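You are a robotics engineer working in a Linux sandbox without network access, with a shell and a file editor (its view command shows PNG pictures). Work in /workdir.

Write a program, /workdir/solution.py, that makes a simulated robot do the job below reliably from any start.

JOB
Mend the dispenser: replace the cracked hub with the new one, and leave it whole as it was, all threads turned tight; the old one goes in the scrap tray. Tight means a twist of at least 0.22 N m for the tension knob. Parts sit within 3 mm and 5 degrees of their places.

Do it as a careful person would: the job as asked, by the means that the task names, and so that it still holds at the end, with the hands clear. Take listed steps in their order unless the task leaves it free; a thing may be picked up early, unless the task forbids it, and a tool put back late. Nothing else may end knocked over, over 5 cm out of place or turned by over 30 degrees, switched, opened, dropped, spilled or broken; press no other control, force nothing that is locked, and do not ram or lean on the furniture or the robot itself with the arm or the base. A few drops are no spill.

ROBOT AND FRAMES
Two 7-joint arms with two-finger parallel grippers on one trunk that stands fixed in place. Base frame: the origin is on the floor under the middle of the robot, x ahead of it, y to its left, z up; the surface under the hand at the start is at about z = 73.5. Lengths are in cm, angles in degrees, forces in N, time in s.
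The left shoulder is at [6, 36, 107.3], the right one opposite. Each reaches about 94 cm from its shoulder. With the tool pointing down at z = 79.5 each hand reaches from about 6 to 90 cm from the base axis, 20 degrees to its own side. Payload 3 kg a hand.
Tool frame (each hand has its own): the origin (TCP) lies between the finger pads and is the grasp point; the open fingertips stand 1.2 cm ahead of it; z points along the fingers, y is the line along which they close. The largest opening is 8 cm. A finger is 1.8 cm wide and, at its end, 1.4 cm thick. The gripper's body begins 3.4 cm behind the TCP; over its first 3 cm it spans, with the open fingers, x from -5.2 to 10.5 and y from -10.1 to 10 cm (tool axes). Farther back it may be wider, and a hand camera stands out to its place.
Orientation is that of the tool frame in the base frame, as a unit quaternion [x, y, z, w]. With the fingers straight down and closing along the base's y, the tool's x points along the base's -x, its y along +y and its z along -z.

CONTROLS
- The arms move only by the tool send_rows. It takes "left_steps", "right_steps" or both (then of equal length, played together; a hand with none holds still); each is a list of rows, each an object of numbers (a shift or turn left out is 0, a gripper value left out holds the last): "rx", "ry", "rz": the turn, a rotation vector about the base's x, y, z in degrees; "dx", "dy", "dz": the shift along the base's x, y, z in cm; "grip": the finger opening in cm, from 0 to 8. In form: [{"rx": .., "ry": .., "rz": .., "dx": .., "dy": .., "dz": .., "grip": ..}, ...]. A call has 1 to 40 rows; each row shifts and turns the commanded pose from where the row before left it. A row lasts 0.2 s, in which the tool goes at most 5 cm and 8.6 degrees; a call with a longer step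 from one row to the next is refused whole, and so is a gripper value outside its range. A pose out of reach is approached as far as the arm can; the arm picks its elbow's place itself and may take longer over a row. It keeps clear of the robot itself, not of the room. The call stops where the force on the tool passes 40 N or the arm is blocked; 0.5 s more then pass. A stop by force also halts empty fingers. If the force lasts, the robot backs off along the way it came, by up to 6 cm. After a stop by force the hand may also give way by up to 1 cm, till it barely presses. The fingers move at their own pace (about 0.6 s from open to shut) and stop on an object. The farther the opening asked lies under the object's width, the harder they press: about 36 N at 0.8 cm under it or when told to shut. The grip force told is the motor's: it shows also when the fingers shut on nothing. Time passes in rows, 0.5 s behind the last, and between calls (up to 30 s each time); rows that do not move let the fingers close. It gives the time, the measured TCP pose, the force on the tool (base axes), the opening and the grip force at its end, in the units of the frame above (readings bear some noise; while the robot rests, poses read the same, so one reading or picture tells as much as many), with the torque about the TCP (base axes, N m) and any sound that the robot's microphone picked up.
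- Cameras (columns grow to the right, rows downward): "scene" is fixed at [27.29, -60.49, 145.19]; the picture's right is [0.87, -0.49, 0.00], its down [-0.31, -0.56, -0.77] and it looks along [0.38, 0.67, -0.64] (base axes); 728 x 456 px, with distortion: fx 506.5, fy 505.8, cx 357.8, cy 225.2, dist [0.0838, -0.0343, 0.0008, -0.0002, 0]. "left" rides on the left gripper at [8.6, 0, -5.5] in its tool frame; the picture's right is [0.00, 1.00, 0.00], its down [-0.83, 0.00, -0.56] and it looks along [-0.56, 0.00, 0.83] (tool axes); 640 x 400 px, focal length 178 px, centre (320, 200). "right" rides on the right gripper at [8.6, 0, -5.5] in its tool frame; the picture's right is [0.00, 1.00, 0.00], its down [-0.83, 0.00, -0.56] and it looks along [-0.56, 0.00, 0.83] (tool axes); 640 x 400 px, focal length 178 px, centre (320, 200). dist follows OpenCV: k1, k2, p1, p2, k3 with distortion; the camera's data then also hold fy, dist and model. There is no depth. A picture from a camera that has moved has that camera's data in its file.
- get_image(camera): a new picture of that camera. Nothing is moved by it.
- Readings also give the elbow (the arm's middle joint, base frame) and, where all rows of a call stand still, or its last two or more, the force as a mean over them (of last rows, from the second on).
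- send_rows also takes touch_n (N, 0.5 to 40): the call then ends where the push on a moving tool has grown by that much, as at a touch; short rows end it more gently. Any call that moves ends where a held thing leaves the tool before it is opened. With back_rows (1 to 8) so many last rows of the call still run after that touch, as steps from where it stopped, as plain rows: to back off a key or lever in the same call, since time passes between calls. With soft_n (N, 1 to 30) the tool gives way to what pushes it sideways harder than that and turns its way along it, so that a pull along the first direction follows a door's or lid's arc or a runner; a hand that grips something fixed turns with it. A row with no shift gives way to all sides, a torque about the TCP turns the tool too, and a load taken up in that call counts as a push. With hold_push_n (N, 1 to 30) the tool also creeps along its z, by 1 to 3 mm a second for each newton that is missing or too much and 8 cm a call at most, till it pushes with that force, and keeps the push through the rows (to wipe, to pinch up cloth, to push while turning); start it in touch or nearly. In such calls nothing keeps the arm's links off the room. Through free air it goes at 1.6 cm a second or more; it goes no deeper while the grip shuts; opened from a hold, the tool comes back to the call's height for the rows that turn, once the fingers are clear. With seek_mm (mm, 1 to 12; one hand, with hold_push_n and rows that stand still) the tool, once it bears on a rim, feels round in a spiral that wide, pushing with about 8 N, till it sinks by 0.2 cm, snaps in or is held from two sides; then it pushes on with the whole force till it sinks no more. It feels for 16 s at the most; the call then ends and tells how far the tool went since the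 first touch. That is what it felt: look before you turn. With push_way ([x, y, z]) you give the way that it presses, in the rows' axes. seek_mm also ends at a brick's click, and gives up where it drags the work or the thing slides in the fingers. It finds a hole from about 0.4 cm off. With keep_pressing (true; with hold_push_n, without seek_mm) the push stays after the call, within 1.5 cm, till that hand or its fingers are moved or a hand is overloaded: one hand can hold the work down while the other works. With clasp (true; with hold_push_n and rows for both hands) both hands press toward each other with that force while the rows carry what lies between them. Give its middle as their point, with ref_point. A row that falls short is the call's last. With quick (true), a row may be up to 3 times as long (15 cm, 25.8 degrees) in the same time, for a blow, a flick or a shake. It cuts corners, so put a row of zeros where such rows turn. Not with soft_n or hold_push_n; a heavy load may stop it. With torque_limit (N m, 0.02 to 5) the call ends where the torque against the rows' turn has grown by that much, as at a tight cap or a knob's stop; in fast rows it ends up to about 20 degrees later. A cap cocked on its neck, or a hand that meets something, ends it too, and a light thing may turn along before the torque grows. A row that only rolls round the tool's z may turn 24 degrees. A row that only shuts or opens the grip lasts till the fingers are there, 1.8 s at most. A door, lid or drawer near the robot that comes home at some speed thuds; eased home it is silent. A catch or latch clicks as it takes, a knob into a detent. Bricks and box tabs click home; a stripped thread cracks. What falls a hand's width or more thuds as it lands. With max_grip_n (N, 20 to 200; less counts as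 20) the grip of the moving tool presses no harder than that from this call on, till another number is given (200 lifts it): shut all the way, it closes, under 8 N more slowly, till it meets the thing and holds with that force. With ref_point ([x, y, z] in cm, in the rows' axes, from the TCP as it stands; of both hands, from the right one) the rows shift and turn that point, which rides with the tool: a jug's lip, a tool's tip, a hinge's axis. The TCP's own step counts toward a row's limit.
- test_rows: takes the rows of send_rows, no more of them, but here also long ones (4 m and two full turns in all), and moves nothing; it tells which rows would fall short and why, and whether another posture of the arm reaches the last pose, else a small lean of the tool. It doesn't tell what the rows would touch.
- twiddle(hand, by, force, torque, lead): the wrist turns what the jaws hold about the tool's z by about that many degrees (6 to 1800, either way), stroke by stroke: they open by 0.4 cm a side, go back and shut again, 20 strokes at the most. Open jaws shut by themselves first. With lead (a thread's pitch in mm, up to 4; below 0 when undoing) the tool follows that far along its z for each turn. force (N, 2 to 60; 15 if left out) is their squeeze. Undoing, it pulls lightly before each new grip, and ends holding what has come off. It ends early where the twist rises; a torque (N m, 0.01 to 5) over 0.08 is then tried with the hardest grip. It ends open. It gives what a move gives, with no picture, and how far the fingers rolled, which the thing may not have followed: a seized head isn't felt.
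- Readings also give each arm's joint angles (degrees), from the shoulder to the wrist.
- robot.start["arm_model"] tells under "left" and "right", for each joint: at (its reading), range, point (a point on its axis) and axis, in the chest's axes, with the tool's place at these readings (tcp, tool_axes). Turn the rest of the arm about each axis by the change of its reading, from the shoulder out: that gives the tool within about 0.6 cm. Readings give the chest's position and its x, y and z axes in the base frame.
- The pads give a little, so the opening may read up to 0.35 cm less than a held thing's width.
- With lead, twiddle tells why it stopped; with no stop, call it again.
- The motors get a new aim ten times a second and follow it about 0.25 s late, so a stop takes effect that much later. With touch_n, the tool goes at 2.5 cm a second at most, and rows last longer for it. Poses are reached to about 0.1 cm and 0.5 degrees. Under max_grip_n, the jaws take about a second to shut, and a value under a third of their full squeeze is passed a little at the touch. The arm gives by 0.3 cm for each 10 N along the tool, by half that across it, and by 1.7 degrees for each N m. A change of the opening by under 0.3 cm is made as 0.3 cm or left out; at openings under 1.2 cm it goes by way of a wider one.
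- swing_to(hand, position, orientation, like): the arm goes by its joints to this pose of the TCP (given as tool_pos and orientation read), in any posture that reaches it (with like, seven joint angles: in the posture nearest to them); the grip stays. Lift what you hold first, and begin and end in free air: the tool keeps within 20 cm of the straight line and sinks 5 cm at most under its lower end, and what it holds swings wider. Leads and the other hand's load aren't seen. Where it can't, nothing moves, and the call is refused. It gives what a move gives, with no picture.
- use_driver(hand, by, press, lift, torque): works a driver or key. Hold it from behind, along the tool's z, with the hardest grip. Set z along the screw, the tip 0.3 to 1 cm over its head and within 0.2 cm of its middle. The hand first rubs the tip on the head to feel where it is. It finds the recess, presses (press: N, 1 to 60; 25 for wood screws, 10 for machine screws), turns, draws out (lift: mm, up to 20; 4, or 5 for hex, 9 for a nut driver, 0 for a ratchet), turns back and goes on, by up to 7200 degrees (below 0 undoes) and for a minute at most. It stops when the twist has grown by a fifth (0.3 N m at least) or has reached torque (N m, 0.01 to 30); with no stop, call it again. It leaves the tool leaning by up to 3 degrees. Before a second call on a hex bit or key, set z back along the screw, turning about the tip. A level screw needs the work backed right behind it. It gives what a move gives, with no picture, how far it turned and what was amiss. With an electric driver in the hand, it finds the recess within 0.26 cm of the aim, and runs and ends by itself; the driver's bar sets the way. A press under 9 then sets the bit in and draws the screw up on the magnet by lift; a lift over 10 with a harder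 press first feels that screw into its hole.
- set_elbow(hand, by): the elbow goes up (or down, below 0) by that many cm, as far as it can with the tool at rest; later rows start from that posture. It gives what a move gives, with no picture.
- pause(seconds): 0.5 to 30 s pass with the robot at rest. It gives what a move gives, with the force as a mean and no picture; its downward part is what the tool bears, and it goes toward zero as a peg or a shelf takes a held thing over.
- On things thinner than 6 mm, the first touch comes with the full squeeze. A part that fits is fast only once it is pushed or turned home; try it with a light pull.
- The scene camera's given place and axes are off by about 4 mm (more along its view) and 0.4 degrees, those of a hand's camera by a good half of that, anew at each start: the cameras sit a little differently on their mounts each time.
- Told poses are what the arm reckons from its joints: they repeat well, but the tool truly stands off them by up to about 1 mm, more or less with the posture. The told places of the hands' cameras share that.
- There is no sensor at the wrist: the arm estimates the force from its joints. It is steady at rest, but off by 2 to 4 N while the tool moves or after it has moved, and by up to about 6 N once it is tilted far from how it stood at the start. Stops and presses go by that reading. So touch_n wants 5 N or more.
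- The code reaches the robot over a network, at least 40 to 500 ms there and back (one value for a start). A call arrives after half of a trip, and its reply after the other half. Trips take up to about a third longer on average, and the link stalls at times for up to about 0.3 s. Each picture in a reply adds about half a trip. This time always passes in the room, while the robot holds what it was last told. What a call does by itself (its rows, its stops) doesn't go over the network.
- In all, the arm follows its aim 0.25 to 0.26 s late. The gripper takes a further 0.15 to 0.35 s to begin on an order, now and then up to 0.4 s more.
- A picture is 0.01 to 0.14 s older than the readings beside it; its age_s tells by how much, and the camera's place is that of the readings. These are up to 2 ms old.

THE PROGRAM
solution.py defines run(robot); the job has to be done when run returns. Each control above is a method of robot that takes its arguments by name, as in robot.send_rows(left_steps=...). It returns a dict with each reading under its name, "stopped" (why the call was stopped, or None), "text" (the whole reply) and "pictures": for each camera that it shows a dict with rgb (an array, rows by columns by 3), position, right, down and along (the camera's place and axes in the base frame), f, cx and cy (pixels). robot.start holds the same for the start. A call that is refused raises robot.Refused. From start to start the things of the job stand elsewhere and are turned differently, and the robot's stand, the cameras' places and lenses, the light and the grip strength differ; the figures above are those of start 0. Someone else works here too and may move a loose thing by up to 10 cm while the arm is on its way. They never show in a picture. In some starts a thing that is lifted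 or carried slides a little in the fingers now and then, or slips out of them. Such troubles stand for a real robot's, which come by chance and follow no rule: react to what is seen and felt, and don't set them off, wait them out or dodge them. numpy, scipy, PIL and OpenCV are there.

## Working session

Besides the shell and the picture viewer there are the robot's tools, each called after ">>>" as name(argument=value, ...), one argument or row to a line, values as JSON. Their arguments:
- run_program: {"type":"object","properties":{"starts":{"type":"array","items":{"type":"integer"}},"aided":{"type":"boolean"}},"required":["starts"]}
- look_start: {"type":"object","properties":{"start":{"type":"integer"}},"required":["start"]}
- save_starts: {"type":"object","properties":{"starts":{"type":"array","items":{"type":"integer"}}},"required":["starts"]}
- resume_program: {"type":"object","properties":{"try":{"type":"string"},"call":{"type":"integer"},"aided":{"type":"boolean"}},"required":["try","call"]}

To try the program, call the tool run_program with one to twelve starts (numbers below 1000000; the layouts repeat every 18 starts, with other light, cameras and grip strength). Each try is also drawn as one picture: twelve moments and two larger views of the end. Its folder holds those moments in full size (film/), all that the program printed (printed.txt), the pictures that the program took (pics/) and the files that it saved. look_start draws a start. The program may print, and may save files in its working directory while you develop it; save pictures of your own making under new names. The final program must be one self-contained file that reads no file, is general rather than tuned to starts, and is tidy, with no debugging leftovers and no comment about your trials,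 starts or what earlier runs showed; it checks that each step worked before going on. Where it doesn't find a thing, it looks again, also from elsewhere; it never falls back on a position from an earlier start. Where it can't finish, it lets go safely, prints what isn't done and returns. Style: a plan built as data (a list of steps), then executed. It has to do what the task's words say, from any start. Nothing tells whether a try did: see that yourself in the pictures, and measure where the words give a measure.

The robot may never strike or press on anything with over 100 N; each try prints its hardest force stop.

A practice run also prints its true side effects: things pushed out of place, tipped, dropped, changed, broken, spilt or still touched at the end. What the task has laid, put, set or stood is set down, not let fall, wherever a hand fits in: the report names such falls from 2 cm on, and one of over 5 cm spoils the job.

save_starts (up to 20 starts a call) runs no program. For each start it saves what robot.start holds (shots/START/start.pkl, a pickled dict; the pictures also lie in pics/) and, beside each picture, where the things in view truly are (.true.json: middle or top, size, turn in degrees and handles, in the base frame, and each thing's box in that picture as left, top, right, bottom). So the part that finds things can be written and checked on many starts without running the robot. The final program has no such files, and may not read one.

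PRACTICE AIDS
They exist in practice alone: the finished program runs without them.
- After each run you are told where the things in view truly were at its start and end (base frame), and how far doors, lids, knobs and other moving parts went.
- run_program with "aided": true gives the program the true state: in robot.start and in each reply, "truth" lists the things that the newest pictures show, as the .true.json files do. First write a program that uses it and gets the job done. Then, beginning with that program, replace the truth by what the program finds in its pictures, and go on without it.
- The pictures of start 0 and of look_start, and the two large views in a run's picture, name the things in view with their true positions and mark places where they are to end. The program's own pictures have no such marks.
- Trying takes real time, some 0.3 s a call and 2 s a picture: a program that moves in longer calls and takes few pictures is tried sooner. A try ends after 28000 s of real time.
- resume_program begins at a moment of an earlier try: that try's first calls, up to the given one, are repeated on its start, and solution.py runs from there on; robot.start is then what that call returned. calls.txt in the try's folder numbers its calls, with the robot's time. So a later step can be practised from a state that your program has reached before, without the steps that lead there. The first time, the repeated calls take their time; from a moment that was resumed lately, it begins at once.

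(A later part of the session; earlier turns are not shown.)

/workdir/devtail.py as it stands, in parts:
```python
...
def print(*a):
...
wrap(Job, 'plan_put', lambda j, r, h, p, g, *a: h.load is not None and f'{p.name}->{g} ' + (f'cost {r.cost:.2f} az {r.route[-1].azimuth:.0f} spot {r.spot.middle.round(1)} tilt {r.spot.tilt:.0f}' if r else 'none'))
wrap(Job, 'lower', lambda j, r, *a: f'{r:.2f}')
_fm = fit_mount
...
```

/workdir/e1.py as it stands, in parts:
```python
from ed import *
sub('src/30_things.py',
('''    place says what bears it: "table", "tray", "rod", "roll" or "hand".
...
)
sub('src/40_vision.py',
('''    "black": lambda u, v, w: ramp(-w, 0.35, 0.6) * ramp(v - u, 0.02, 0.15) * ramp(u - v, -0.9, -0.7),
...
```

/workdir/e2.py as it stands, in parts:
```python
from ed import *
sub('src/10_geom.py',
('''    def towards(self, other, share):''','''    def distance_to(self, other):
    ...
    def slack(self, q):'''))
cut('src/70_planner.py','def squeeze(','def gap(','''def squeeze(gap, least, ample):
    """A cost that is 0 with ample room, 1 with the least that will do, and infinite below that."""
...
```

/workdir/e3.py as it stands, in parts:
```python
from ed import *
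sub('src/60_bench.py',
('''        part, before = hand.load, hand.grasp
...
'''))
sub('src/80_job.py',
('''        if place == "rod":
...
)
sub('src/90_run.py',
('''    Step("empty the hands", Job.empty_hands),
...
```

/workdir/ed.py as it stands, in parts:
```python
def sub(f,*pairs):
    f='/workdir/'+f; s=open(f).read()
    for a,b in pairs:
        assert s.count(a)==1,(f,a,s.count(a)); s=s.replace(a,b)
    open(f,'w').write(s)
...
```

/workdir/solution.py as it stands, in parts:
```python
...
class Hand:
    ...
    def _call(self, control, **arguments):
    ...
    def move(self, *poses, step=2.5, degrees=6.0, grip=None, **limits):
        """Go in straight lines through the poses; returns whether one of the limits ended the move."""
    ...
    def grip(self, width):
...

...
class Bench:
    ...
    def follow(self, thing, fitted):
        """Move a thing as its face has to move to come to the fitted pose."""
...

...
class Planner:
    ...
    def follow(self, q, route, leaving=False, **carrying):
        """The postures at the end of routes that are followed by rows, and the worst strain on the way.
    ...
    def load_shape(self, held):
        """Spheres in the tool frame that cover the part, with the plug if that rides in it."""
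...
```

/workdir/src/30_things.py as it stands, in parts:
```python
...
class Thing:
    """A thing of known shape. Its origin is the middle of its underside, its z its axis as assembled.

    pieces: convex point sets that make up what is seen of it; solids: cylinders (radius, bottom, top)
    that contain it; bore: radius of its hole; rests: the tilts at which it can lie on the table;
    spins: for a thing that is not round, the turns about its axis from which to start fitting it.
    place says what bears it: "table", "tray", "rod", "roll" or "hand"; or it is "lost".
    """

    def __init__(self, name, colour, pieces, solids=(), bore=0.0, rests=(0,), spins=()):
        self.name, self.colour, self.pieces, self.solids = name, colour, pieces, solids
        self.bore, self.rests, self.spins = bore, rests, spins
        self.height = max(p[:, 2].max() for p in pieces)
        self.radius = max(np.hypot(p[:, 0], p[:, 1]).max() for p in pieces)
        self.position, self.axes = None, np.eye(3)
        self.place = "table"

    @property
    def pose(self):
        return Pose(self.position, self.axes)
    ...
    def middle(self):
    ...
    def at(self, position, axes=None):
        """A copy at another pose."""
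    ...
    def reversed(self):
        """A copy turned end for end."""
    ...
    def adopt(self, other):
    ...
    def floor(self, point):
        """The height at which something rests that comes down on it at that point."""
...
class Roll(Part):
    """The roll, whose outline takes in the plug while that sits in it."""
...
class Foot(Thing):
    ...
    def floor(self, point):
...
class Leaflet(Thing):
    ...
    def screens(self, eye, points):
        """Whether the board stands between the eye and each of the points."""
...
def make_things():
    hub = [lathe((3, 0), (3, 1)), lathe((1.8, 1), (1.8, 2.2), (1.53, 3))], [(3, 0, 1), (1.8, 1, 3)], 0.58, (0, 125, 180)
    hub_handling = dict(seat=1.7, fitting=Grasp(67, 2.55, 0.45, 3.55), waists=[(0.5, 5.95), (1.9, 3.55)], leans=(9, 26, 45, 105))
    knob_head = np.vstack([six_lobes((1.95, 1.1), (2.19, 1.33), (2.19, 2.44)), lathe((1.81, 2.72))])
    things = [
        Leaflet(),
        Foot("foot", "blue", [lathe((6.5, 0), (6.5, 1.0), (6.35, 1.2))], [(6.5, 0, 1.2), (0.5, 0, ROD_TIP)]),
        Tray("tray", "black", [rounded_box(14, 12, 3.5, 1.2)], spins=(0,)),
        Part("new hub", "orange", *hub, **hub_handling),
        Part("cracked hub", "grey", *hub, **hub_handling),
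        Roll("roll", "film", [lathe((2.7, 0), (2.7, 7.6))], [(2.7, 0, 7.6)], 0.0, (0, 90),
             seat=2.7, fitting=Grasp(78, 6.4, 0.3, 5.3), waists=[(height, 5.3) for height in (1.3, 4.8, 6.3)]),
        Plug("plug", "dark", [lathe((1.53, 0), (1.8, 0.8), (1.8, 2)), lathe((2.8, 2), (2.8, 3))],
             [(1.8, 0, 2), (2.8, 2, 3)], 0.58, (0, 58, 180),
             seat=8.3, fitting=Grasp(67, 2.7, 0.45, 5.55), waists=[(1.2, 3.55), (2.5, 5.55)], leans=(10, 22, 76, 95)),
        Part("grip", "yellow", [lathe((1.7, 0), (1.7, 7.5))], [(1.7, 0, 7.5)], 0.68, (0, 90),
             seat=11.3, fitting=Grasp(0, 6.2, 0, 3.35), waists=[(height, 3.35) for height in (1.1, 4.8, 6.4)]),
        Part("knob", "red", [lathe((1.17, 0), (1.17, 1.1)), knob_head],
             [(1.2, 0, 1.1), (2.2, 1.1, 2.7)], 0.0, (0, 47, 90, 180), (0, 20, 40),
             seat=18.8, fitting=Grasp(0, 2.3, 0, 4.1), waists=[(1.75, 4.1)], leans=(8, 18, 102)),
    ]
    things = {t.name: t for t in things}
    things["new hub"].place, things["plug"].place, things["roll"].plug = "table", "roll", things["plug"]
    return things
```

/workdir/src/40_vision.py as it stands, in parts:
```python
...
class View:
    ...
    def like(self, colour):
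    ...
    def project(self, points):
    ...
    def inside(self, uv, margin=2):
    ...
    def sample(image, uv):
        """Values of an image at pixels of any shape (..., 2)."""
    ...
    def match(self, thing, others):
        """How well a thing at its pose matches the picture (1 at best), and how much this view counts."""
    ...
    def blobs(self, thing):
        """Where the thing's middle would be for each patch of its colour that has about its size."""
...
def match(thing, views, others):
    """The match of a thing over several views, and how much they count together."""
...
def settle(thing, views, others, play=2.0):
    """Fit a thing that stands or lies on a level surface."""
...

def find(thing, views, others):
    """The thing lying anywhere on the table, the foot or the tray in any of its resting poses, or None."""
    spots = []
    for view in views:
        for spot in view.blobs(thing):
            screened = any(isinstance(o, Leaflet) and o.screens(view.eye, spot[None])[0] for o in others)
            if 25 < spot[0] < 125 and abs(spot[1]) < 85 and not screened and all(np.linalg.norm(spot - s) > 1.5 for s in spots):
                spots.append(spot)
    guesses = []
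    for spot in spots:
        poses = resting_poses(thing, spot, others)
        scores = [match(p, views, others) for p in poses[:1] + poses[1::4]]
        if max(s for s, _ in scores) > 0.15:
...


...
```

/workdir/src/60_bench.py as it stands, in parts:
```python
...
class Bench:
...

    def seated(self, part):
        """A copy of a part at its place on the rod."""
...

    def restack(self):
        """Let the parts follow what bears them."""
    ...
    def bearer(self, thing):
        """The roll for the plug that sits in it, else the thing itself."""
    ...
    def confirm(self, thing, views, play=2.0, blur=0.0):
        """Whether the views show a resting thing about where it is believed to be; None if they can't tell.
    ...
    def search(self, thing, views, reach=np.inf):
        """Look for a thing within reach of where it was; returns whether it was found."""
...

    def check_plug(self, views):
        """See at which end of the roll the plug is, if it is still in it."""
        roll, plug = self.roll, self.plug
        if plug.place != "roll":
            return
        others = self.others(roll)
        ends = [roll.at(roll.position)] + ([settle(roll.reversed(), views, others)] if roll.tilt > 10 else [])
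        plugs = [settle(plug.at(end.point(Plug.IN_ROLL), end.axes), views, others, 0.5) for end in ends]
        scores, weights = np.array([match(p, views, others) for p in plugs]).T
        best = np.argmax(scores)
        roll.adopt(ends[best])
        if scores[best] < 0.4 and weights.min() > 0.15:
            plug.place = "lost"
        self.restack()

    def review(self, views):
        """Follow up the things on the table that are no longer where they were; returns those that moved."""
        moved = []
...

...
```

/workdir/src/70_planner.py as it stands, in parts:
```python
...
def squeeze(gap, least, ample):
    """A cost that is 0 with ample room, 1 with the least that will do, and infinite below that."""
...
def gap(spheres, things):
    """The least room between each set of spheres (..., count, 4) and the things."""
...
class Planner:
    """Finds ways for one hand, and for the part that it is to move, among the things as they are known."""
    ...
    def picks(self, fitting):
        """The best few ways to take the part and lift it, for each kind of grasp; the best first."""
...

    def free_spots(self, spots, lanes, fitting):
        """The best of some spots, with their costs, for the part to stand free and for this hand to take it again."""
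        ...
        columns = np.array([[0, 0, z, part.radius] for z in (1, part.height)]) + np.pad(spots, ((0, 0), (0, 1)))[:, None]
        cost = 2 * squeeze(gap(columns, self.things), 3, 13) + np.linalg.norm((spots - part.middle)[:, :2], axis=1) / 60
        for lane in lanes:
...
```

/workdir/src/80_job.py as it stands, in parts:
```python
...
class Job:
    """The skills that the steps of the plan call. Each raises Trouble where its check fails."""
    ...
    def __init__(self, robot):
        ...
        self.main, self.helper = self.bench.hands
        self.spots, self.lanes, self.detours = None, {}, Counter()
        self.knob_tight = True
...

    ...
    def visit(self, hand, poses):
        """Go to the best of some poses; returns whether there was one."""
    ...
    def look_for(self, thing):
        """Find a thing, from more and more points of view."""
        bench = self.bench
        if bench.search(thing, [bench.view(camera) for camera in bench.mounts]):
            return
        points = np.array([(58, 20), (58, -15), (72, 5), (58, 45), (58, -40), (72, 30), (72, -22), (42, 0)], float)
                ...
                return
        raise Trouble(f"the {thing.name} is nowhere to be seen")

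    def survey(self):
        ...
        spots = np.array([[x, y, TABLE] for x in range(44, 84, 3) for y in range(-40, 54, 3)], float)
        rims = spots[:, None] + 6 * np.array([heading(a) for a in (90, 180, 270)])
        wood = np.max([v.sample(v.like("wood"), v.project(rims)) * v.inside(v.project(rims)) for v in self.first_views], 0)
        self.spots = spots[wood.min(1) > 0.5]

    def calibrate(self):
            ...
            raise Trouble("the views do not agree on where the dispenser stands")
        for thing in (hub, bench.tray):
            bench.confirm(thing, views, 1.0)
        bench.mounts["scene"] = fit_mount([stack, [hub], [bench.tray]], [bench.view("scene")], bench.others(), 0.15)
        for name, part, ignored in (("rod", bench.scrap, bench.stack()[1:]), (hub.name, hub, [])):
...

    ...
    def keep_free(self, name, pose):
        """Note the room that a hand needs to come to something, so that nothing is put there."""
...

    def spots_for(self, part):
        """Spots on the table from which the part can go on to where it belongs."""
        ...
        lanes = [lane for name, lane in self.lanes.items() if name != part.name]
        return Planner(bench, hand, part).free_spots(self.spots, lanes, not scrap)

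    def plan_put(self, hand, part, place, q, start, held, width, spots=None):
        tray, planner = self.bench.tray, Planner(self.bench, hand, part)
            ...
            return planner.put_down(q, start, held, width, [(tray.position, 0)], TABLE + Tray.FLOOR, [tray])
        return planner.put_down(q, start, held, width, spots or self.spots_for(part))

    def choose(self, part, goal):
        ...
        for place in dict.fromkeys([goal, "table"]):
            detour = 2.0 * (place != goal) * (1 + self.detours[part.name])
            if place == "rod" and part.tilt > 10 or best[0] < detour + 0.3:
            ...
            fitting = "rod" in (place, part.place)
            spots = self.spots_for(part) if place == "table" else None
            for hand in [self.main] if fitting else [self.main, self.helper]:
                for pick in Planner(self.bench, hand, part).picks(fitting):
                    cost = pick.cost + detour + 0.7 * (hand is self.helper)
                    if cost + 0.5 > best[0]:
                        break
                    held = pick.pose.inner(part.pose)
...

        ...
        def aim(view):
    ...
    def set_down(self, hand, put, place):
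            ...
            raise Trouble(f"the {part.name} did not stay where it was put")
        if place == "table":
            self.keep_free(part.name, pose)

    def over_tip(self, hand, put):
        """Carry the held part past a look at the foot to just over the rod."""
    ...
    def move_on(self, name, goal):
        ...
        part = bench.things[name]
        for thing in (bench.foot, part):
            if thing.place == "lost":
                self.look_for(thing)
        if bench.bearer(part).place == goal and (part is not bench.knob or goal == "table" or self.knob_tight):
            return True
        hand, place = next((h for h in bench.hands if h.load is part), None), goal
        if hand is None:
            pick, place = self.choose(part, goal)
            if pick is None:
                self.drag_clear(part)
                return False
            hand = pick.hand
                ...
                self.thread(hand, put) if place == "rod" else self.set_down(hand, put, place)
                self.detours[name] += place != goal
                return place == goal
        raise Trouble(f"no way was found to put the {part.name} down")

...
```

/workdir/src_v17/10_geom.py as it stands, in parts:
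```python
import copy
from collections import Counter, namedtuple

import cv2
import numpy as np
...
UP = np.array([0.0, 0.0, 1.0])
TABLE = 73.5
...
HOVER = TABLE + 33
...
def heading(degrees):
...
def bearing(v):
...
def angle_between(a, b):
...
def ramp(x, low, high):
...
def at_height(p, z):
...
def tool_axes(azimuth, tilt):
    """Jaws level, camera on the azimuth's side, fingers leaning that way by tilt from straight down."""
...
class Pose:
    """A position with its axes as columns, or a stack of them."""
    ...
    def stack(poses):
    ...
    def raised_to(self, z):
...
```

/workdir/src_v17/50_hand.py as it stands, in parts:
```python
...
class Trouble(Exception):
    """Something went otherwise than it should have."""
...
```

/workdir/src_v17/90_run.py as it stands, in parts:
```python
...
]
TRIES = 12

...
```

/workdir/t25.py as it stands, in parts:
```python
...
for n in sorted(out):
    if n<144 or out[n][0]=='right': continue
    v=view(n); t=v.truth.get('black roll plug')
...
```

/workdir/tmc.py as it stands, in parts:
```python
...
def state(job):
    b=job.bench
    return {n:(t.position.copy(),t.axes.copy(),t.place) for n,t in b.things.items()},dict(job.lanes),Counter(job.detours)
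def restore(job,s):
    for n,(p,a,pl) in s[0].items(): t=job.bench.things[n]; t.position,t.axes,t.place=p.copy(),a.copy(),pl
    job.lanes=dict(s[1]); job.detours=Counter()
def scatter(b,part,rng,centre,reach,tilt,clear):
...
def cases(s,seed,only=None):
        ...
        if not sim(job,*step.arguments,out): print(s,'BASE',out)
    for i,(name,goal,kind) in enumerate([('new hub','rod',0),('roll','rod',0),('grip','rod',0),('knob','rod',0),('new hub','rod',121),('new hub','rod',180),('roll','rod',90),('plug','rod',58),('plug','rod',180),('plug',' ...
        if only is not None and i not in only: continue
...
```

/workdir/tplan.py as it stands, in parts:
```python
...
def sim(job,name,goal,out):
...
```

```bash
cd /workdir; cat > /tmp/e.py <<'EOF'
import sys; sys.path.insert(0,'/workdir')
from ed import *
s=open('src/60_bench.py').read()
a=s.index("    def check_plug"); e=s.index("    def review")
s=s[:a]+'''    def check_plug(self, views):
        """See whether the plug sits in the roll, and at which end."""
        roll, plug, before = self.roll, self.plug, self.plug.place
        if before not in ("roll", "lost"):
            return
        plug.place = "roll"
        others = self.others(roll)
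        ends = [settle(end, views, others) for end in [roll] + [roll.reversed()] * (roll.tilt > 10)]
        caps = [Thing(plug.name, "black", [Roll.CAP]).at(end.position, end.axes) for end in ends]
        scores, weights = np.array([match(cap, views, others) for cap in caps]).T
        if scores.max() > 0.35 or weights.min() < 0.15 and before == "roll":
            roll.adopt(ends[np.argmax(scores)])
        else:
            plug.place = "lost"
        self.restack()

'''+s[e:]
open('src/60_bench.py','w').write(s)
s=open('src/40_vision.py').read()
a=s.index("def find(thing"); e=s.index("    guesses = []")
s=s[:a]+'''def is_on_table(spot, view, others):
    """Whether a spot that a view shows lies on the tray, on the foot, or amid the table's wood and not behind the leaflet."""
    if any(isinstance(other, Leaflet) and other.screens(view.eye, spot[None])[0] for other in others):
        return False
    ring = view.project(np.array([at_height(spot + 8 * heading(a), TABLE) for a in range(0, 360, 20)]))
    wood = view.sample(view.like("wood"), ring[view.inside(ring)])
    return 25 < spot[0] < 110 and abs(spot[1]) < 85 and (wood.sum() > 2 or any(other.floor(spot) > TABLE for other in others))


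def find(thing, views, others):
    """The thing lying anywhere on the table, the foot or the tray in any of its resting poses, or None."""
    spots = []
    for view in views:
        for spot in view.blobs(thing):
            fresh = all(np.linalg.norm(spot - s) > 1.5 for s in spots) and all(np.linalg.norm(spot - s) > 4 for s in thing.mirages)
            if fresh and is_on_table(spot, view, others):
                spots.append(spot)
'''+s[e:]
open('src/40_vision.py','w').write(s)
sub('src/30_things.py',
('''    place says what bears it: "table", "tray", "rod", "roll" or "hand"; or it is "lost".
''','''    place says what bears it: "table", "tray", "rod", "roll" or "hand"; or it is "lost".
    mirages: spots where it seemed to be from afar, but was not.
'''),
('''        self.place = "table"

    @property
    def pose''','''        self.place, self.mirages = "table", []

    @property
    def pose'''))
sub('src/80_job.py',
('''        raise Trouble(f"the {thing.name} is nowhere to be seen")
''','''        thing.mirages.clear()
        raise Trouble(f"the {thing.name} is nowhere to be seen")

    def inspect(self, part):
        """Look closely at a part from two sides, to be sure how it lies."""
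        bench, views = self.bench, []
        for side in (60, -60):
            for height, hand in product((14, 24), (self.main, self.helper)):
                out = bearing(part.middle - hand.arm.shoulder)
                poses = [Pose(at_height(part.middle, TABLE + height) - heading(a) * tilt / 5, tool_axes(a, tilt))
                         for a in out + side + np.array([-30, 0, 30]) for tilt in (-15, 0, 15, 30)]
                if self.visit(hand, poses):
                    views.append(bench.view(hand.side))
                    break
        if not views or not bench.search(part, views, 14):
            part.place = "lost"
            part.mirages.append(part.middle)
            raise Trouble(f"the {part.name} is not where it seemed to be")
        part.inspected = True
        part.mirages.clear()
'''),
('''        for thing in (hub, bench.tray):
            bench.confirm(thing, views, 1.0)
''','''        bench.confirm(bench.tray, views, 1.0)
        hub.inspected = bool(bench.confirm(hub, views, 1.0)) and hub.tilt < 10
'''),
('''        if place == "table":
            self.keep_free(part.name, pose)
''','''        if place == "table":
            part.inspected = put.spot.tilt < 12
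            self.keep_free(part.name, pose)
'''),
('''        if bench.bearer(part).place == goal and (''','''        if bench.bearer(part).place == goal and ('''),
('''        if hand is None:
            pick, place''','''        if hand is None:
            if part.place == "table" and not part.inspected:
                self.inspect(part)
                return False
            pick, place'''))
sub('src/10_geom.py',('from collections import Counter, namedtuple\n','from collections import Counter, namedtuple\nfrom itertools import product\n'))
sub('src/90_run.py',('TRIES = 12','TRIES = 20'))
EOF
python /tmp/e.py; sed -i 's/if n<144 or/if n<144 or n>215 or/' t25.py; python t25.py | sed 's/array//; s/  */ /g' | cut -c1-900 | awk 'NR<12{print $1,$2,$3,$4,$5} NR>=12{print}' | tr '\n' '|'; cat tplan.py
```

```text
020_start12 True table 0 roll|020_start13 True table 90 roll|021_start0 True table 90 roll|021_start1 True table 90 roll|021_start10 True table 0 roll|021_start14 True table 0 roll|021_start16 True table 0 roll|021_start3 True table 90 roll|021_start4 True table 0 roll|021_start7 True table 0 roll|021_start9 True table 90 roll|[201] roll False False|[201] lost True (0, 'lost', ([ 0.51, -0.72, 0. ]))|[204, 205, 206] roll True (0, 'lost', ([ 0.22, -0.36, -0. ]))|[204, 205, 206] lost True (0, 'lost', ([ 0.15, -0.06, 0. ]))|[208, 209] roll True (0, 'lost', ([ 0.07, 0.35, -0. ]))|[208, 209] lost True (0, 'lost', ([-0.01, -0.02, 0. ]))|[171] roll True (90, 'lost', ([-0.56, 0.35, -0. ]))|[171] lost True (90, 'lost', ([ 0.26, -0.4 , -0. ]))|[173] roll True (90, 'lost', ([ 0.83, -0.54, -0. ]))|[173] lost True (90, 'lost', ([0.05, 0.13, 0. ]))|[147] roll False False|[147] lost False False|[149] roll True (90, 'lost', ([-0.45, -0.88, 0. ]))|[149] lost True (90, 'lost', ([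 0.21, -0.13, 0. ]))|plug alone|146 l 46 (0, [0.8, 0.7]); 147 s 71 None; 149 l 28 (58, [1.9, 14.1]); 154 l 30 (58, [28.2, -10.9]); 157 l 37 None; 158 s 71 None; 159 l 37 None; 161 l 37 None; 162 s 71 None; 167 l 37 None; 170 l 48 (180, [0.1, 0.5]); 171 s 71 None; 173 l 35 (58, [-18.2, -27.9]); 181 s 71 None; 182 l 48 (180, [0.1, 0.5]); 185 l 48 (180, [0.1, 0.5]); 186 s 71 None; 188 l 35 (58, [-19.2, -28.6]); 193 l 35 None; 195 l 44 (180, [0.6, 0.3]); 196 s 71 (58, [-16.5, -38.3]); 201 l 46 (180, [0.6, 0.5]); 204 s 71 (0, [37.3, -14.6]); 205 l 60 (180, [0.3, 0.1]); 208 l 51 (0, [-0.8, -0.6]); 209 s 71 None; 211 l 69 (58, [-19.7, -28.7]); 212 s 71 None; 214 l 62 (0, [-1.1, -1.2]); 215 s 71 None; |# offline planning test with true places, no robot
from dev import *
class Fake:
    def __init__(s,st): s.start=st
def setup(s):
    st,T=load(s); job=Job(Fake(st)); b=job.bench; job.park=lambda h:None
    job.survey()
    for name,part, ignored in (("rod",b.scrap, b.stack()[1:]), ("new hub",b.things["new hub"], [])):
        pl = Planner(b, job.main, part, ignored)
        for pick in (pl.picks(True) or pl.picks(False))[:1]: job.keep_free(name, pick.pose)
    return job,b
def sim(job,name,goal,out):
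    b=job.bench; part=b.things[name]
    for k in range(7):
        if b.bearer(part).place==goal: return True
        pick,place=job.choose(part,goal)
        if pick is None:
            pick=min((p for h in b.hands for p in Planner(b,h,part).drags()),key=lambda p:p.cost,default=None) if part.place=='table' else None
            if pick is None: out.append('NOWAY'); return False
            part.position=part.position+pick.onward.position-pick.pose.position; b.restack(); out.append(f'DRAG {pick.hand.side[0]} {pick.cost:.1f}'); continue
        pl=Planner(b,pick.hand,part)
        put=job.plan_put(pick.hand,part,place,pick.q_onward,pick.onward,pick.pose.inner(part.pose),pick.grasp.width)
        out.append(f'{name[:3]}>{place[:3]} {pick.hand.side[0]} {pick.cost:.1f}+{put.cost:.1f}'+(f' t{put.spot.tilt:.0f}' if place!='rod' and put.spot.tilt>1 else ''))
        tilt=min(part.rests,key=lambda r:abs(r-put.spot.tilt))
        part.adopt(part.resting(put.spot.middle,tilt,bearing(put.spot.axis)) if place!='rod' else put.spot); part.place=place; b.restack(); job.lanes.pop(name,None); job.detours[name]+=place!=goal
        if place=='table': job.keep_free(name,put.route[-1])
    out.append('FAIL endless'); return False
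if __name__=='__main__':
  for s in eval(sys.argv[1]):
    t0=time.time(); job,b=setup(s); out=[f'{s} {job.main.side[0]}']
    for step in PLAN[2:]: sim(job,*step.arguments,out)
    print(' | '.join(out),'%.0fs'%(time.time()-t0),flush=True)
```

```bash
cd /workdir; cat > /tmp/e.py <<'EOF'
import sys; sys.path.insert(0,'/workdir')
from ed import *
sub('src/80_job.py',
('''        rims = spots[:, None] + 6 * np.array([heading(a) for a in (90, 180, 270)])
        wood = np.max([v.sample(v.like("wood"), v.project(rims)) * v.inside(v.project(rims)) for v in self.first_views], 0)
        self.spots = spots[wood.min(1) > 0.5]
''','''        rims = spots[:, None, None] + np.array([[r * heading(a) for a in (90, 180, 270)] for r in (6, 12, 18)])
        wood = np.max([v.sample(v.like("wood"), v.project(rims)) * v.inside(v.project(rims)) for v in self.first_views], 0)
        near_edge = wood.min(2) < 0.5
        self.spots = spots[~near_edge[:, 0]], 0.25 * near_edge[~near_edge[:, 0]].sum(1)
'''),
('free_spots(self.spots, lanes, not scrap)','free_spots(*self.spots, lanes, not scrap)'),
('''        for thing in (bench.foot, part):
            if thing.place == "lost":
                self.look_for(thing)
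''','''        for thing in bench.things.values():
            if thing.place == "lost" and thing in (bench.foot, part):
                self.look_for(thing)
            elif thing.place == "lost":
                bench.search(thing, bench.all_views())
'''),
('''        if bench.search(thing, [bench.view(camera) for camera in bench.mounts]):
''','''        if bench.search(thing, bench.all_views()):
'''))
sub('src/60_bench.py',('''    def seated(self, part):''','''    def all_views(self):
        return [self.view(camera) for camera in self.mounts]

    def seated(self, part):'''))
sub('src/70_planner.py',
('def free_spots(self, spots, lanes, fitting):','def free_spots(self, spots, cost, lanes, fitting):'),
('''        cost = 2 * squeeze(gap(columns''','''        cost = cost + 2 * squeeze(gap(columns'''))
sub('src/30_things.py',('leans=(9, 26, 45, 105)','leans=(9, 26, 42, 55, 105)'))
EOF
python /tmp/e.py; sed -i "s/'rod',121/'rod',125/; s/'tray',121/'tray',125/; s/'rod',54/'rod',47/" tmc.py; (python tmc.py "[2,4,13,17]" 0 "[4,5]" > v/a.txt & python tplan.py "range(0,18)" > v/b.txt; wait); cut -c1-260 v/a.txt;  cut -c1-250 v/b.txt | sed 's/ l / /g; s/>tab//g; s/>rod/R/g; s/ | /|/g'
```

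```text
OK   2 c4 new hub t125 at [66. -2.] az 172 near foot 0.8 DRAG r 0.1 | new>tab l 1.0+2.7 t55 | new>rod l 0.1+0.0 16s
FAIL 2 c5 new hub t180 at [86. -2.] az -101 near leaflet 0.4 DRAG r 1.0 | new>tab r 0.2+6.5 t125 | new>tab r 0.1+5.6 t125 | new>tab r 0.1+5.6 t125 | new>tab r 0.1+5.6 t125 | new>tab r 0.1+5.6 t125 | new>tab r 0.1+5.6 t125 | FAIL endless 70s
OK   4 c4 new hub t125 at [57.  5.] az 93 near tray 0.9 DRAG r 0.1 | new>tab r 0.1+5.6 t125 | new>tab l 0.2+1.4 t26 | new>rod l 0.2+0.0 29s
OK   4 c5 new hub t180 at [66.  3.] az 161 near tray 0.5 new>tab r 0.3+5.3 t125 | new>tab l 0.4+1.5 t42 | new>rod l 0.4+0.0 33s
OK   13 c4 new hub t125 at [58.  3.] az -52 near foot 1.8 new>tab r 0.3+6.8 t125 | new>tab r 0.8+2.9 t55 | new>rod r 0.2+0.1 50s
OK   13 c5 new hub t180 at [ 68. -11.] az 78 near foot 0.5 new>tab r 0.7+6.7 t125 | new>tab r 1.1+3.0 t42 | new>rod r 0.2+0.1 33s
FAIL 17 c4 new hub t125 at [73. -6.] az 135 near tray 0.8 NOWAY 1s
OK   17 c5 new hub t180 at [49.  3.] az -80 near foot 0.7 new>tab l 0.4+5.9 t125 | new>tab l 0.1+0.7 t42 | new>rod l 0.1+0.1 35s
0|kno 0.0+0.4|gri 0.0+0.5|rol 0.1+0.7|cra>tra 0.1+0.5 t26|newR 0.2+0.1|rolR 0.1+0.0|griR 0.0+0.0|knoR 0.1+0.0 22s
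1|kno 0.0+0.4|gri 0.0+0.4|rol 0.1+0.6|cra>tra 0.1+0.7 t26|new 0.1+0.7|newR 0.1+0.7|rolR 0.2+0.0|griR 0.1+0.0|knoR 0.1+0.1 28s
2|kno 0.0+0.4|gri 0.0+0.4|rol 0.1+0.6|cra>tra 0.1+0.7 t26|new 0.6+1.7|newR 0.1+0.0|rolR 0.1+0.0|griR 0.1+0.0|knoR 0.1+0.0 38s
3|kno 0.1+0.4|gri 0.1+0.5|rol 0.1+0.7|cra>tra 0.2+0.5 t26|newR 0.1+0.0|rolR 0.2+0.1|griR 0.1+0.0|knoR 0.1+0.0 25s
4|kno 0.0+0.5|gri 0.0+0.6|rol 0.1+1.1|cra>tra 0.1+0.5 t26|newR 0.8+0.3|rolR 0.1+0.0|griR 0.1+0.0|knoR 0.1+0.1 29s
5|kno 0.1+0.4|gri 0.1+0.8|rol 0.1+0.8|cra 0.1+2.2 t26|cra>tra r 0.1+0.5 t26|newR 0.2+0.0|rolR 0.1+0.0|griR 0.1+0.0|knoR 0.0+0.0 35s
6|kno 0.1+0.4|gri 0.1+0.4|rol 0.1+0.6|cra>tra 0.1+0.7 t26|new 0.2+0.6|newR 0.1+0.4|rolR 0.1+0.0|griR 0.1+0.0|knoR 0.1+0.0 32s
7|kno 0.1+0.4|gri 0.1+0.4|rol 0.1+0.6|cra>tra 0.1+0.6 t26|newR 0.2+0.0|rolR 0.1+0.0|griR 0.1+0.0|knoR 0.1+0.1 26s
8|kno 0.1+0.4|gri 0.1+0.4|rol 0.1+0.6|cra>tra 0.1+0.7 t26|new 0.2+1.1 t9|newR 0.2+0.5|rolR 0.2+0.0|griR 0.1+0.0|knoR 0.1+0.0 33s
9|kno 0.1+0.4|gri 0.1+0.4|rol 0.1+0.5|cra>tra 0.1+0.7 t26|new 0.2+0.9|newR 0.1+0.4|rolR 0.1+0.0|griR 0.1+0.0|knoR 0.1+0.0 32s
10|kno 0.0+0.4|gri 0.0+0.4|rol 0.1+0.6|cra>tra 0.1+0.7 t26|new 0.1+0.9|newR 0.1+0.1|rolR 0.1+0.0|griR 0.1+0.0|knoR 0.1+0.1 33s
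11|kno 0.1+0.4|gri 0.1+0.4|rol 0.1+0.6|cra>tra 0.1+0.6 t26|new 1.2+1.0|newR 0.1+0.0|rolR 0.2+0.0|griR 0.1+0.0|knoR 0.1+0.0 34s
12|kno 0.0+0.4|gri 0.1+0.4|rol 0.1+0.6|cra>tra 0.1+0.6 t26|newR 0.2+0.1|rolR 0.1+0.0|griR 0.1+0.0|knoR 0.1+0.0 26s
13 r|kno r 0.1+0.5|gri r 0.1+0.7|rol r 0.1+0.7|cra>tra r 0.1+0.4 t26|new r 0.3+2.7|newR r 0.2+0.1|rolR r 0.2+0.0|griR r 0.0+0.0|knoR r 0.1+0.0 39s
14|kno 0.0+0.4|gri 0.0+0.8|rol 0.1+1.2|cra>tra 0.1+0.5 t26|newR 0.4+0.0|rolR 0.2+0.2|griR 0.1+0.0|knoR 0.0+0.1 22s
15|kno 0.1+0.4|gri 0.1+0.5|rol 0.1+0.6|cra>tra 0.1+0.7 t26|newR 0.9+0.2|rolR 0.1+0.0|griR 0.1+0.0|knoR 0.1+0.0 21s
16|kno 0.1+0.4|gri 0.1+0.4|rol 0.1+0.7|cra>tra 0.1+0.6 t26|new 0.1+1.0|newR 0.1+0.1|rolR 0.1+0.1|griR 0.1+0.0|knoR 0.1+0.0 29s
17|kno 0.0+0.4|gri 0.0+0.4|rol 0.1+0.6|cra>tra 0.1+0.9 t42|newR 1.0+0.4|rolR 0.1+0.0|griR 0.1+0.0|knoR 0.1+0.0 23s
```

```bash
cd /workdir; cat > t26.py <<'EOF'
from tmc import *
s,c=int(sys.argv[1]),int(sys.argv[2])
for job,b,i,name,goal,kind in cases(s,0,[c]):
    part=b.things[name]; print('foot',b.foot.position.round(0),'tray',b.tray.position.round(0),[(t.name,t.middle.round(0)[:2]) for t in b.things.values() if t.place=='table' and isinstance(t,Part)])
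    ch=job.choose
    def choose(p,g):
        print('at',p.middle.round(0),'tilt',round(p.tilt),'az',round(bearing(p.axis)), 'spots',[(x[:2].astype(int).tolist(),round(k,1)) for x,k in job.spots_for(p)][:8:2])
        for h in b.hands: print('  ',h.side,[(round(k.cost,1),round(k.grasp.angle),k.grasp.height) for k in Planner(b,h,p).picks(False)][:8])
        return ch(p,g)
    job.choose=choose; out=[]; import tplan
    sim(job,name,goal,out); print(out)
EOF
python t26.py 2 5 | sed 's/np.float64//g; s/array//g' | cut -c1-220 | head -12; python t26.py 17 4 | sed 's/np.float64//g; s/array//g'| cut -c1-220
```

```text
foot [64.  7. 74.] tray [ 61. -21.  73.] [('new hub', ([86., -2.])), ('roll', ([56., 38.])), ('grip', ([44., -1.])), ('knob', ([47., 20.]))]
at [86. -2. 75.] tilt 180 az -101 spots [([74, 53], (1.5)), ([77, 53], (1.8)), ([80, 53], (2.0)), ([71, 50], (2.5))]
   left []
   right []
at [ 84. -10.  75.] tilt 180 az -101 spots [([74, 53], (1.6)), ([77, 53], (1.9)), ([80, 53], (2.2)), ([44, -40], (2.6))]
   left []
   right [((0.2), 146, 0.5), ((0.2), 162, 0.5), ((0.2), 146, 1.9), ((0.2), 162, 1.9), ((0.3), -134, 0.5), ((0.3), -134, 1.9), ((0.3), -124, 0.5), ((0.3), -124, 1.9)]
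at [ 44. -40.  76.] tilt 125 az -180 spots [([44, -40], (1.7)), ([71, 53], (2.5)), ([47, -13], (2.6)), ([80, 53], (2.8))]
   left []
   right [((0.1), 143, 0.5), ((0.1), 143, 1.9), ((0.1), 159, 0.5), ((0.1), 159, 1.9), ((0.1), 171, 0.5), ((0.1), 171, 1.9), ((0.2), -179, 1.9), ((0.2), -179, 0.5)]
at [ 44. -40.  76.] tilt 125 az -180 spots [([44, -40], (1.7)), ([71, 53], (2.5)), ([47, -13], (2.6)), ([80, 53], (2.8))]
   left []
foot [58.  6. 74.] tray [ 65. -17.  73.] [('new hub', ([73., -6.])), ('roll', ([59., 41.])), ('grip', ([44., -7.])), ('knob', ([47., 23.]))]
at [73. -6. 76.] tilt 125 az 135 spots [([83, 47], (0.9)), ([83, 50], (1.0)), ([80, 47], (1.1)), ([77, 41], (1.4))]
   left []
   right []
['NOWAY']
```

```bash
cd /workdir; cat > /tmp/e.py <<'EOF'
import sys; sys.path.insert(0,'/workdir')
from ed import *
s=open('src/80_job.py').read()
a=s.index("    def spots_for"); e=s.index("    def plan_put")
s=s[:a]+'''    def spots_for(self, part, hand):
        """Spots on the table that the hand reaches, and from which the part can go on to where it belongs."""
        bench, scrap = self.bench, part is self.bench.scrap
        taker = min(bench.hands, key=lambda h: np.linalg.norm(h.arm.shoulder - bench.tray.position)) if scrap else self.main
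        lanes = [lane for name, lane in self.lanes.items() if name != part.name]
        spots, cost = self.spots
        if hand is not taker:
            cost = cost + 2 * squeeze(-np.linalg.norm((spots - hand.arm.shoulder)[:, :2], axis=1), -86, -68)
        for stop in self.detours[part.name]:
            cost = cost + 1.5 * ramp(-np.linalg.norm(spots - stop, axis=1), -16, -8)
        return Planner(bench, taker, part).free_spots(spots, cost, lanes, not scrap)

'''+s[e:]
open('src/80_job.py','w').write(s)
sub('src/80_job.py',
('spots or self.spots_for(part))','spots or self.spots_for(part, hand))'),
('''            spots = self.spots_for(part) if place == "table" else None
            for hand in [self.main] if fitting else [self.main, self.helper]:
                for pick in Planner(self.bench, hand, part).picks(fitting):
''','''            for hand in [self.main] if fitting else [self.main, self.helper]:
                picks = Planner(self.bench, hand, part).picks(fitting)
                spots = self.spots_for(part, hand) if picks and place == "table" else None
                for pick in picks:
'''),
('(1 + self.detours[part.name])','(1 + len(self.detours[part.name]))'),
('None, {}, Counter()','None, {}, defaultdict(list)'),
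('''                self.detours[name] += place != goal
''','''                self.detours[name] += [part.position] * (place != goal)
'''))
sub('src/10_geom.py',('Counter, namedtuple','defaultdict, namedtuple'))
sub('tplan.py',("job.detours[name]+=place!=goal","job.detours[name]+=[part.position]*(place!=goal)"))
sub('tmc.py',("Counter(job.detours)","None"),("job.detours=Counter()","job.detours=defaultdict(list)"))
EOF
python /tmp/e.py; cat > inject.py <<'EOF'

# ======== DEV: practice drops, to test the recovery
_lift = Job.lift
def lift(job, hand):
    _lift(job, hand); b = job.bench; part = hand.load
    if not hasattr(job, 'rng'):
        job.rng = np.random.default_rng(int(abs(hand.robot.start['left_tool_pos'][0]) * 1000) + SEED)
        job.todo = list(job.rng.choice(WHICH, COUNT, replace=False))
    if part.name in job.todo and part.position[2] < TABLE + 8:
        job.todo.remove(part.name); rng = job.rng; b.restack()
        az = hand.aim.azimuth; tilt = angle_between(hand.aim.axes[:, 2], -UP); P = Planner(b, hand, part)
        for k in range(30):
            turn_by = rng.uniform(*SWING.get(part.name, (20, 60))) * (1 - k / 30)
            pose = Pose(hand.aim.position + UP * rng.uniform(0, 2.5), tool_axes(az, tilt + turn_by * (1 if tilt < 35 else -1)))
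            route = [Pose.stack([p]) for p in (hand.aim, pose, pose.raised_to(HOVER))]
            if P.follow(hand.q, route, load=P.load_shape(hand.grasp))[1][0] < 1.5:
                hand.move(pose); break
        print(f'(practice drop of the {part.name}, turned {turn_by:.0f})')
        hand.grip(8); hand._call('pause', seconds=1.5); hand.load, part.place = None, 'lost'
        raise Trouble('dropped')
Job.lift = lift
SEED, COUNT, WHICH = 0, 2, ['new hub', 'roll', 'grip', 'knob']
SWING = {'new hub': (85, 110), 'roll': (15, 70), 'knob': (20, 80)}
EOF
python tmc.py "[2,13]" 0 "[4,5]" | cut -c1-260; ./build.sh dev; cat inject.py >> solution.py; python -c "import solution"; sed -i "s/^wrap(Job, 'lower'/wrap(Job, 'inspect', lambda j, r, p: 'done')\nwrap(Job, 'lower'/" devtail.py
```

```text
OK   2 c4 new hub t125 at [66. -2.] az 172 near foot 0.8 DRAG r 0.1 | new>tab l 1.0+2.7 t55 | new>rod l 0.1+0.0 14s
OK   2 c5 new hub t180 at [86. -2.] az -101 near leaflet 0.4 DRAG r 1.0 | new>tab r 0.2+6.5 t125 | new>tab r 0.1+7.1 t125 | new>tab l 0.8+5.7 t125 | new>tab l 0.1+3.0 t42 | new>rod l 0.1+0.0 39s
OK   13 c4 new hub t125 at [58.  3.] az -52 near foot 1.8 new>tab r 0.3+6.8 t125 | new>tab r 0.8+4.4 t55 | new>rod r 0.2+0.1 46s
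OK   13 c5 new hub t180 at [ 68. -11.] az 78 near foot 0.5 new>tab r 0.7+6.7 t125 | new>tab r 1.1+4.5 t42 | new>rod r 0.2+0.1 29s
2009 solution.py
```

```bash
cd /workdir; wc -l src/*.py devtail.py inject.py; cat build.sh; cat inject.py
```

```text
   122 src/10_geom.py
   112 src/20_arm.py
   226 src/30_things.py
   401 src/40_vision.py
   130 src/50_hand.py
   166 src/60_bench.py
   275 src/70_planner.py
   465 src/80_job.py
    50 src/90_run.py
    63 devtail.py
    23 inject.py
  2033 total
#!/bin/bash
cd /workdir; cat src/[0-9]*.py > solution.py; [ "$1" = dev ] && cat devtail.py >> solution.py; python3 -c "import ast;ast.parse(open('/workdir/solution.py').read())"; wc -l solution.py

# ======== DEV: practice drops, to test the recovery
_lift = Job.lift
def lift(job, hand):
    _lift(job, hand); b = job.bench; part = hand.load
    if not hasattr(job, 'rng'):
        job.rng = np.random.default_rng(int(abs(hand.robot.start['left_tool_pos'][0]) * 1000) + SEED)
        job.todo = list(job.rng.choice(WHICH, COUNT, replace=False))
    if part.name in job.todo and part.position[2] < TABLE + 8:
        job.todo.remove(part.name); rng = job.rng; b.restack()
        az = hand.aim.azimuth; tilt = angle_between(hand.aim.axes[:, 2], -UP); P = Planner(b, hand, part)
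        for k in range(30):
            turn_by = rng.uniform(*SWING.get(part.name, (20, 60))) * (1 - k / 30)
            pose = Pose(hand.aim.position + UP * rng.uniform(0, 2.5), tool_axes(az, tilt + turn_by * (1 if tilt < 35 else -1)))
            route = [Pose.stack([p]) for p in (hand.aim, pose, pose.raised_to(HOVER))]
            if P.follow(hand.q, route, load=P.load_shape(hand.grasp))[1][0] < 1.5:
                hand.move(pose); break
        print(f'(practice drop of the {part.name}, turned {turn_by:.0f})')
        hand.grip(8); hand._call('pause', seconds=1.5); hand.load, part.place = None, 'lost'
        raise Trouble('dropped')
Job.lift = lift
SEED, COUNT, WHICH = 0, 2, ['new hub', 'roll', 'grip', 'knob']
SWING = {'new hub': (85, 110), 'roll': (15, 70), 'knob': (20, 80)}
```

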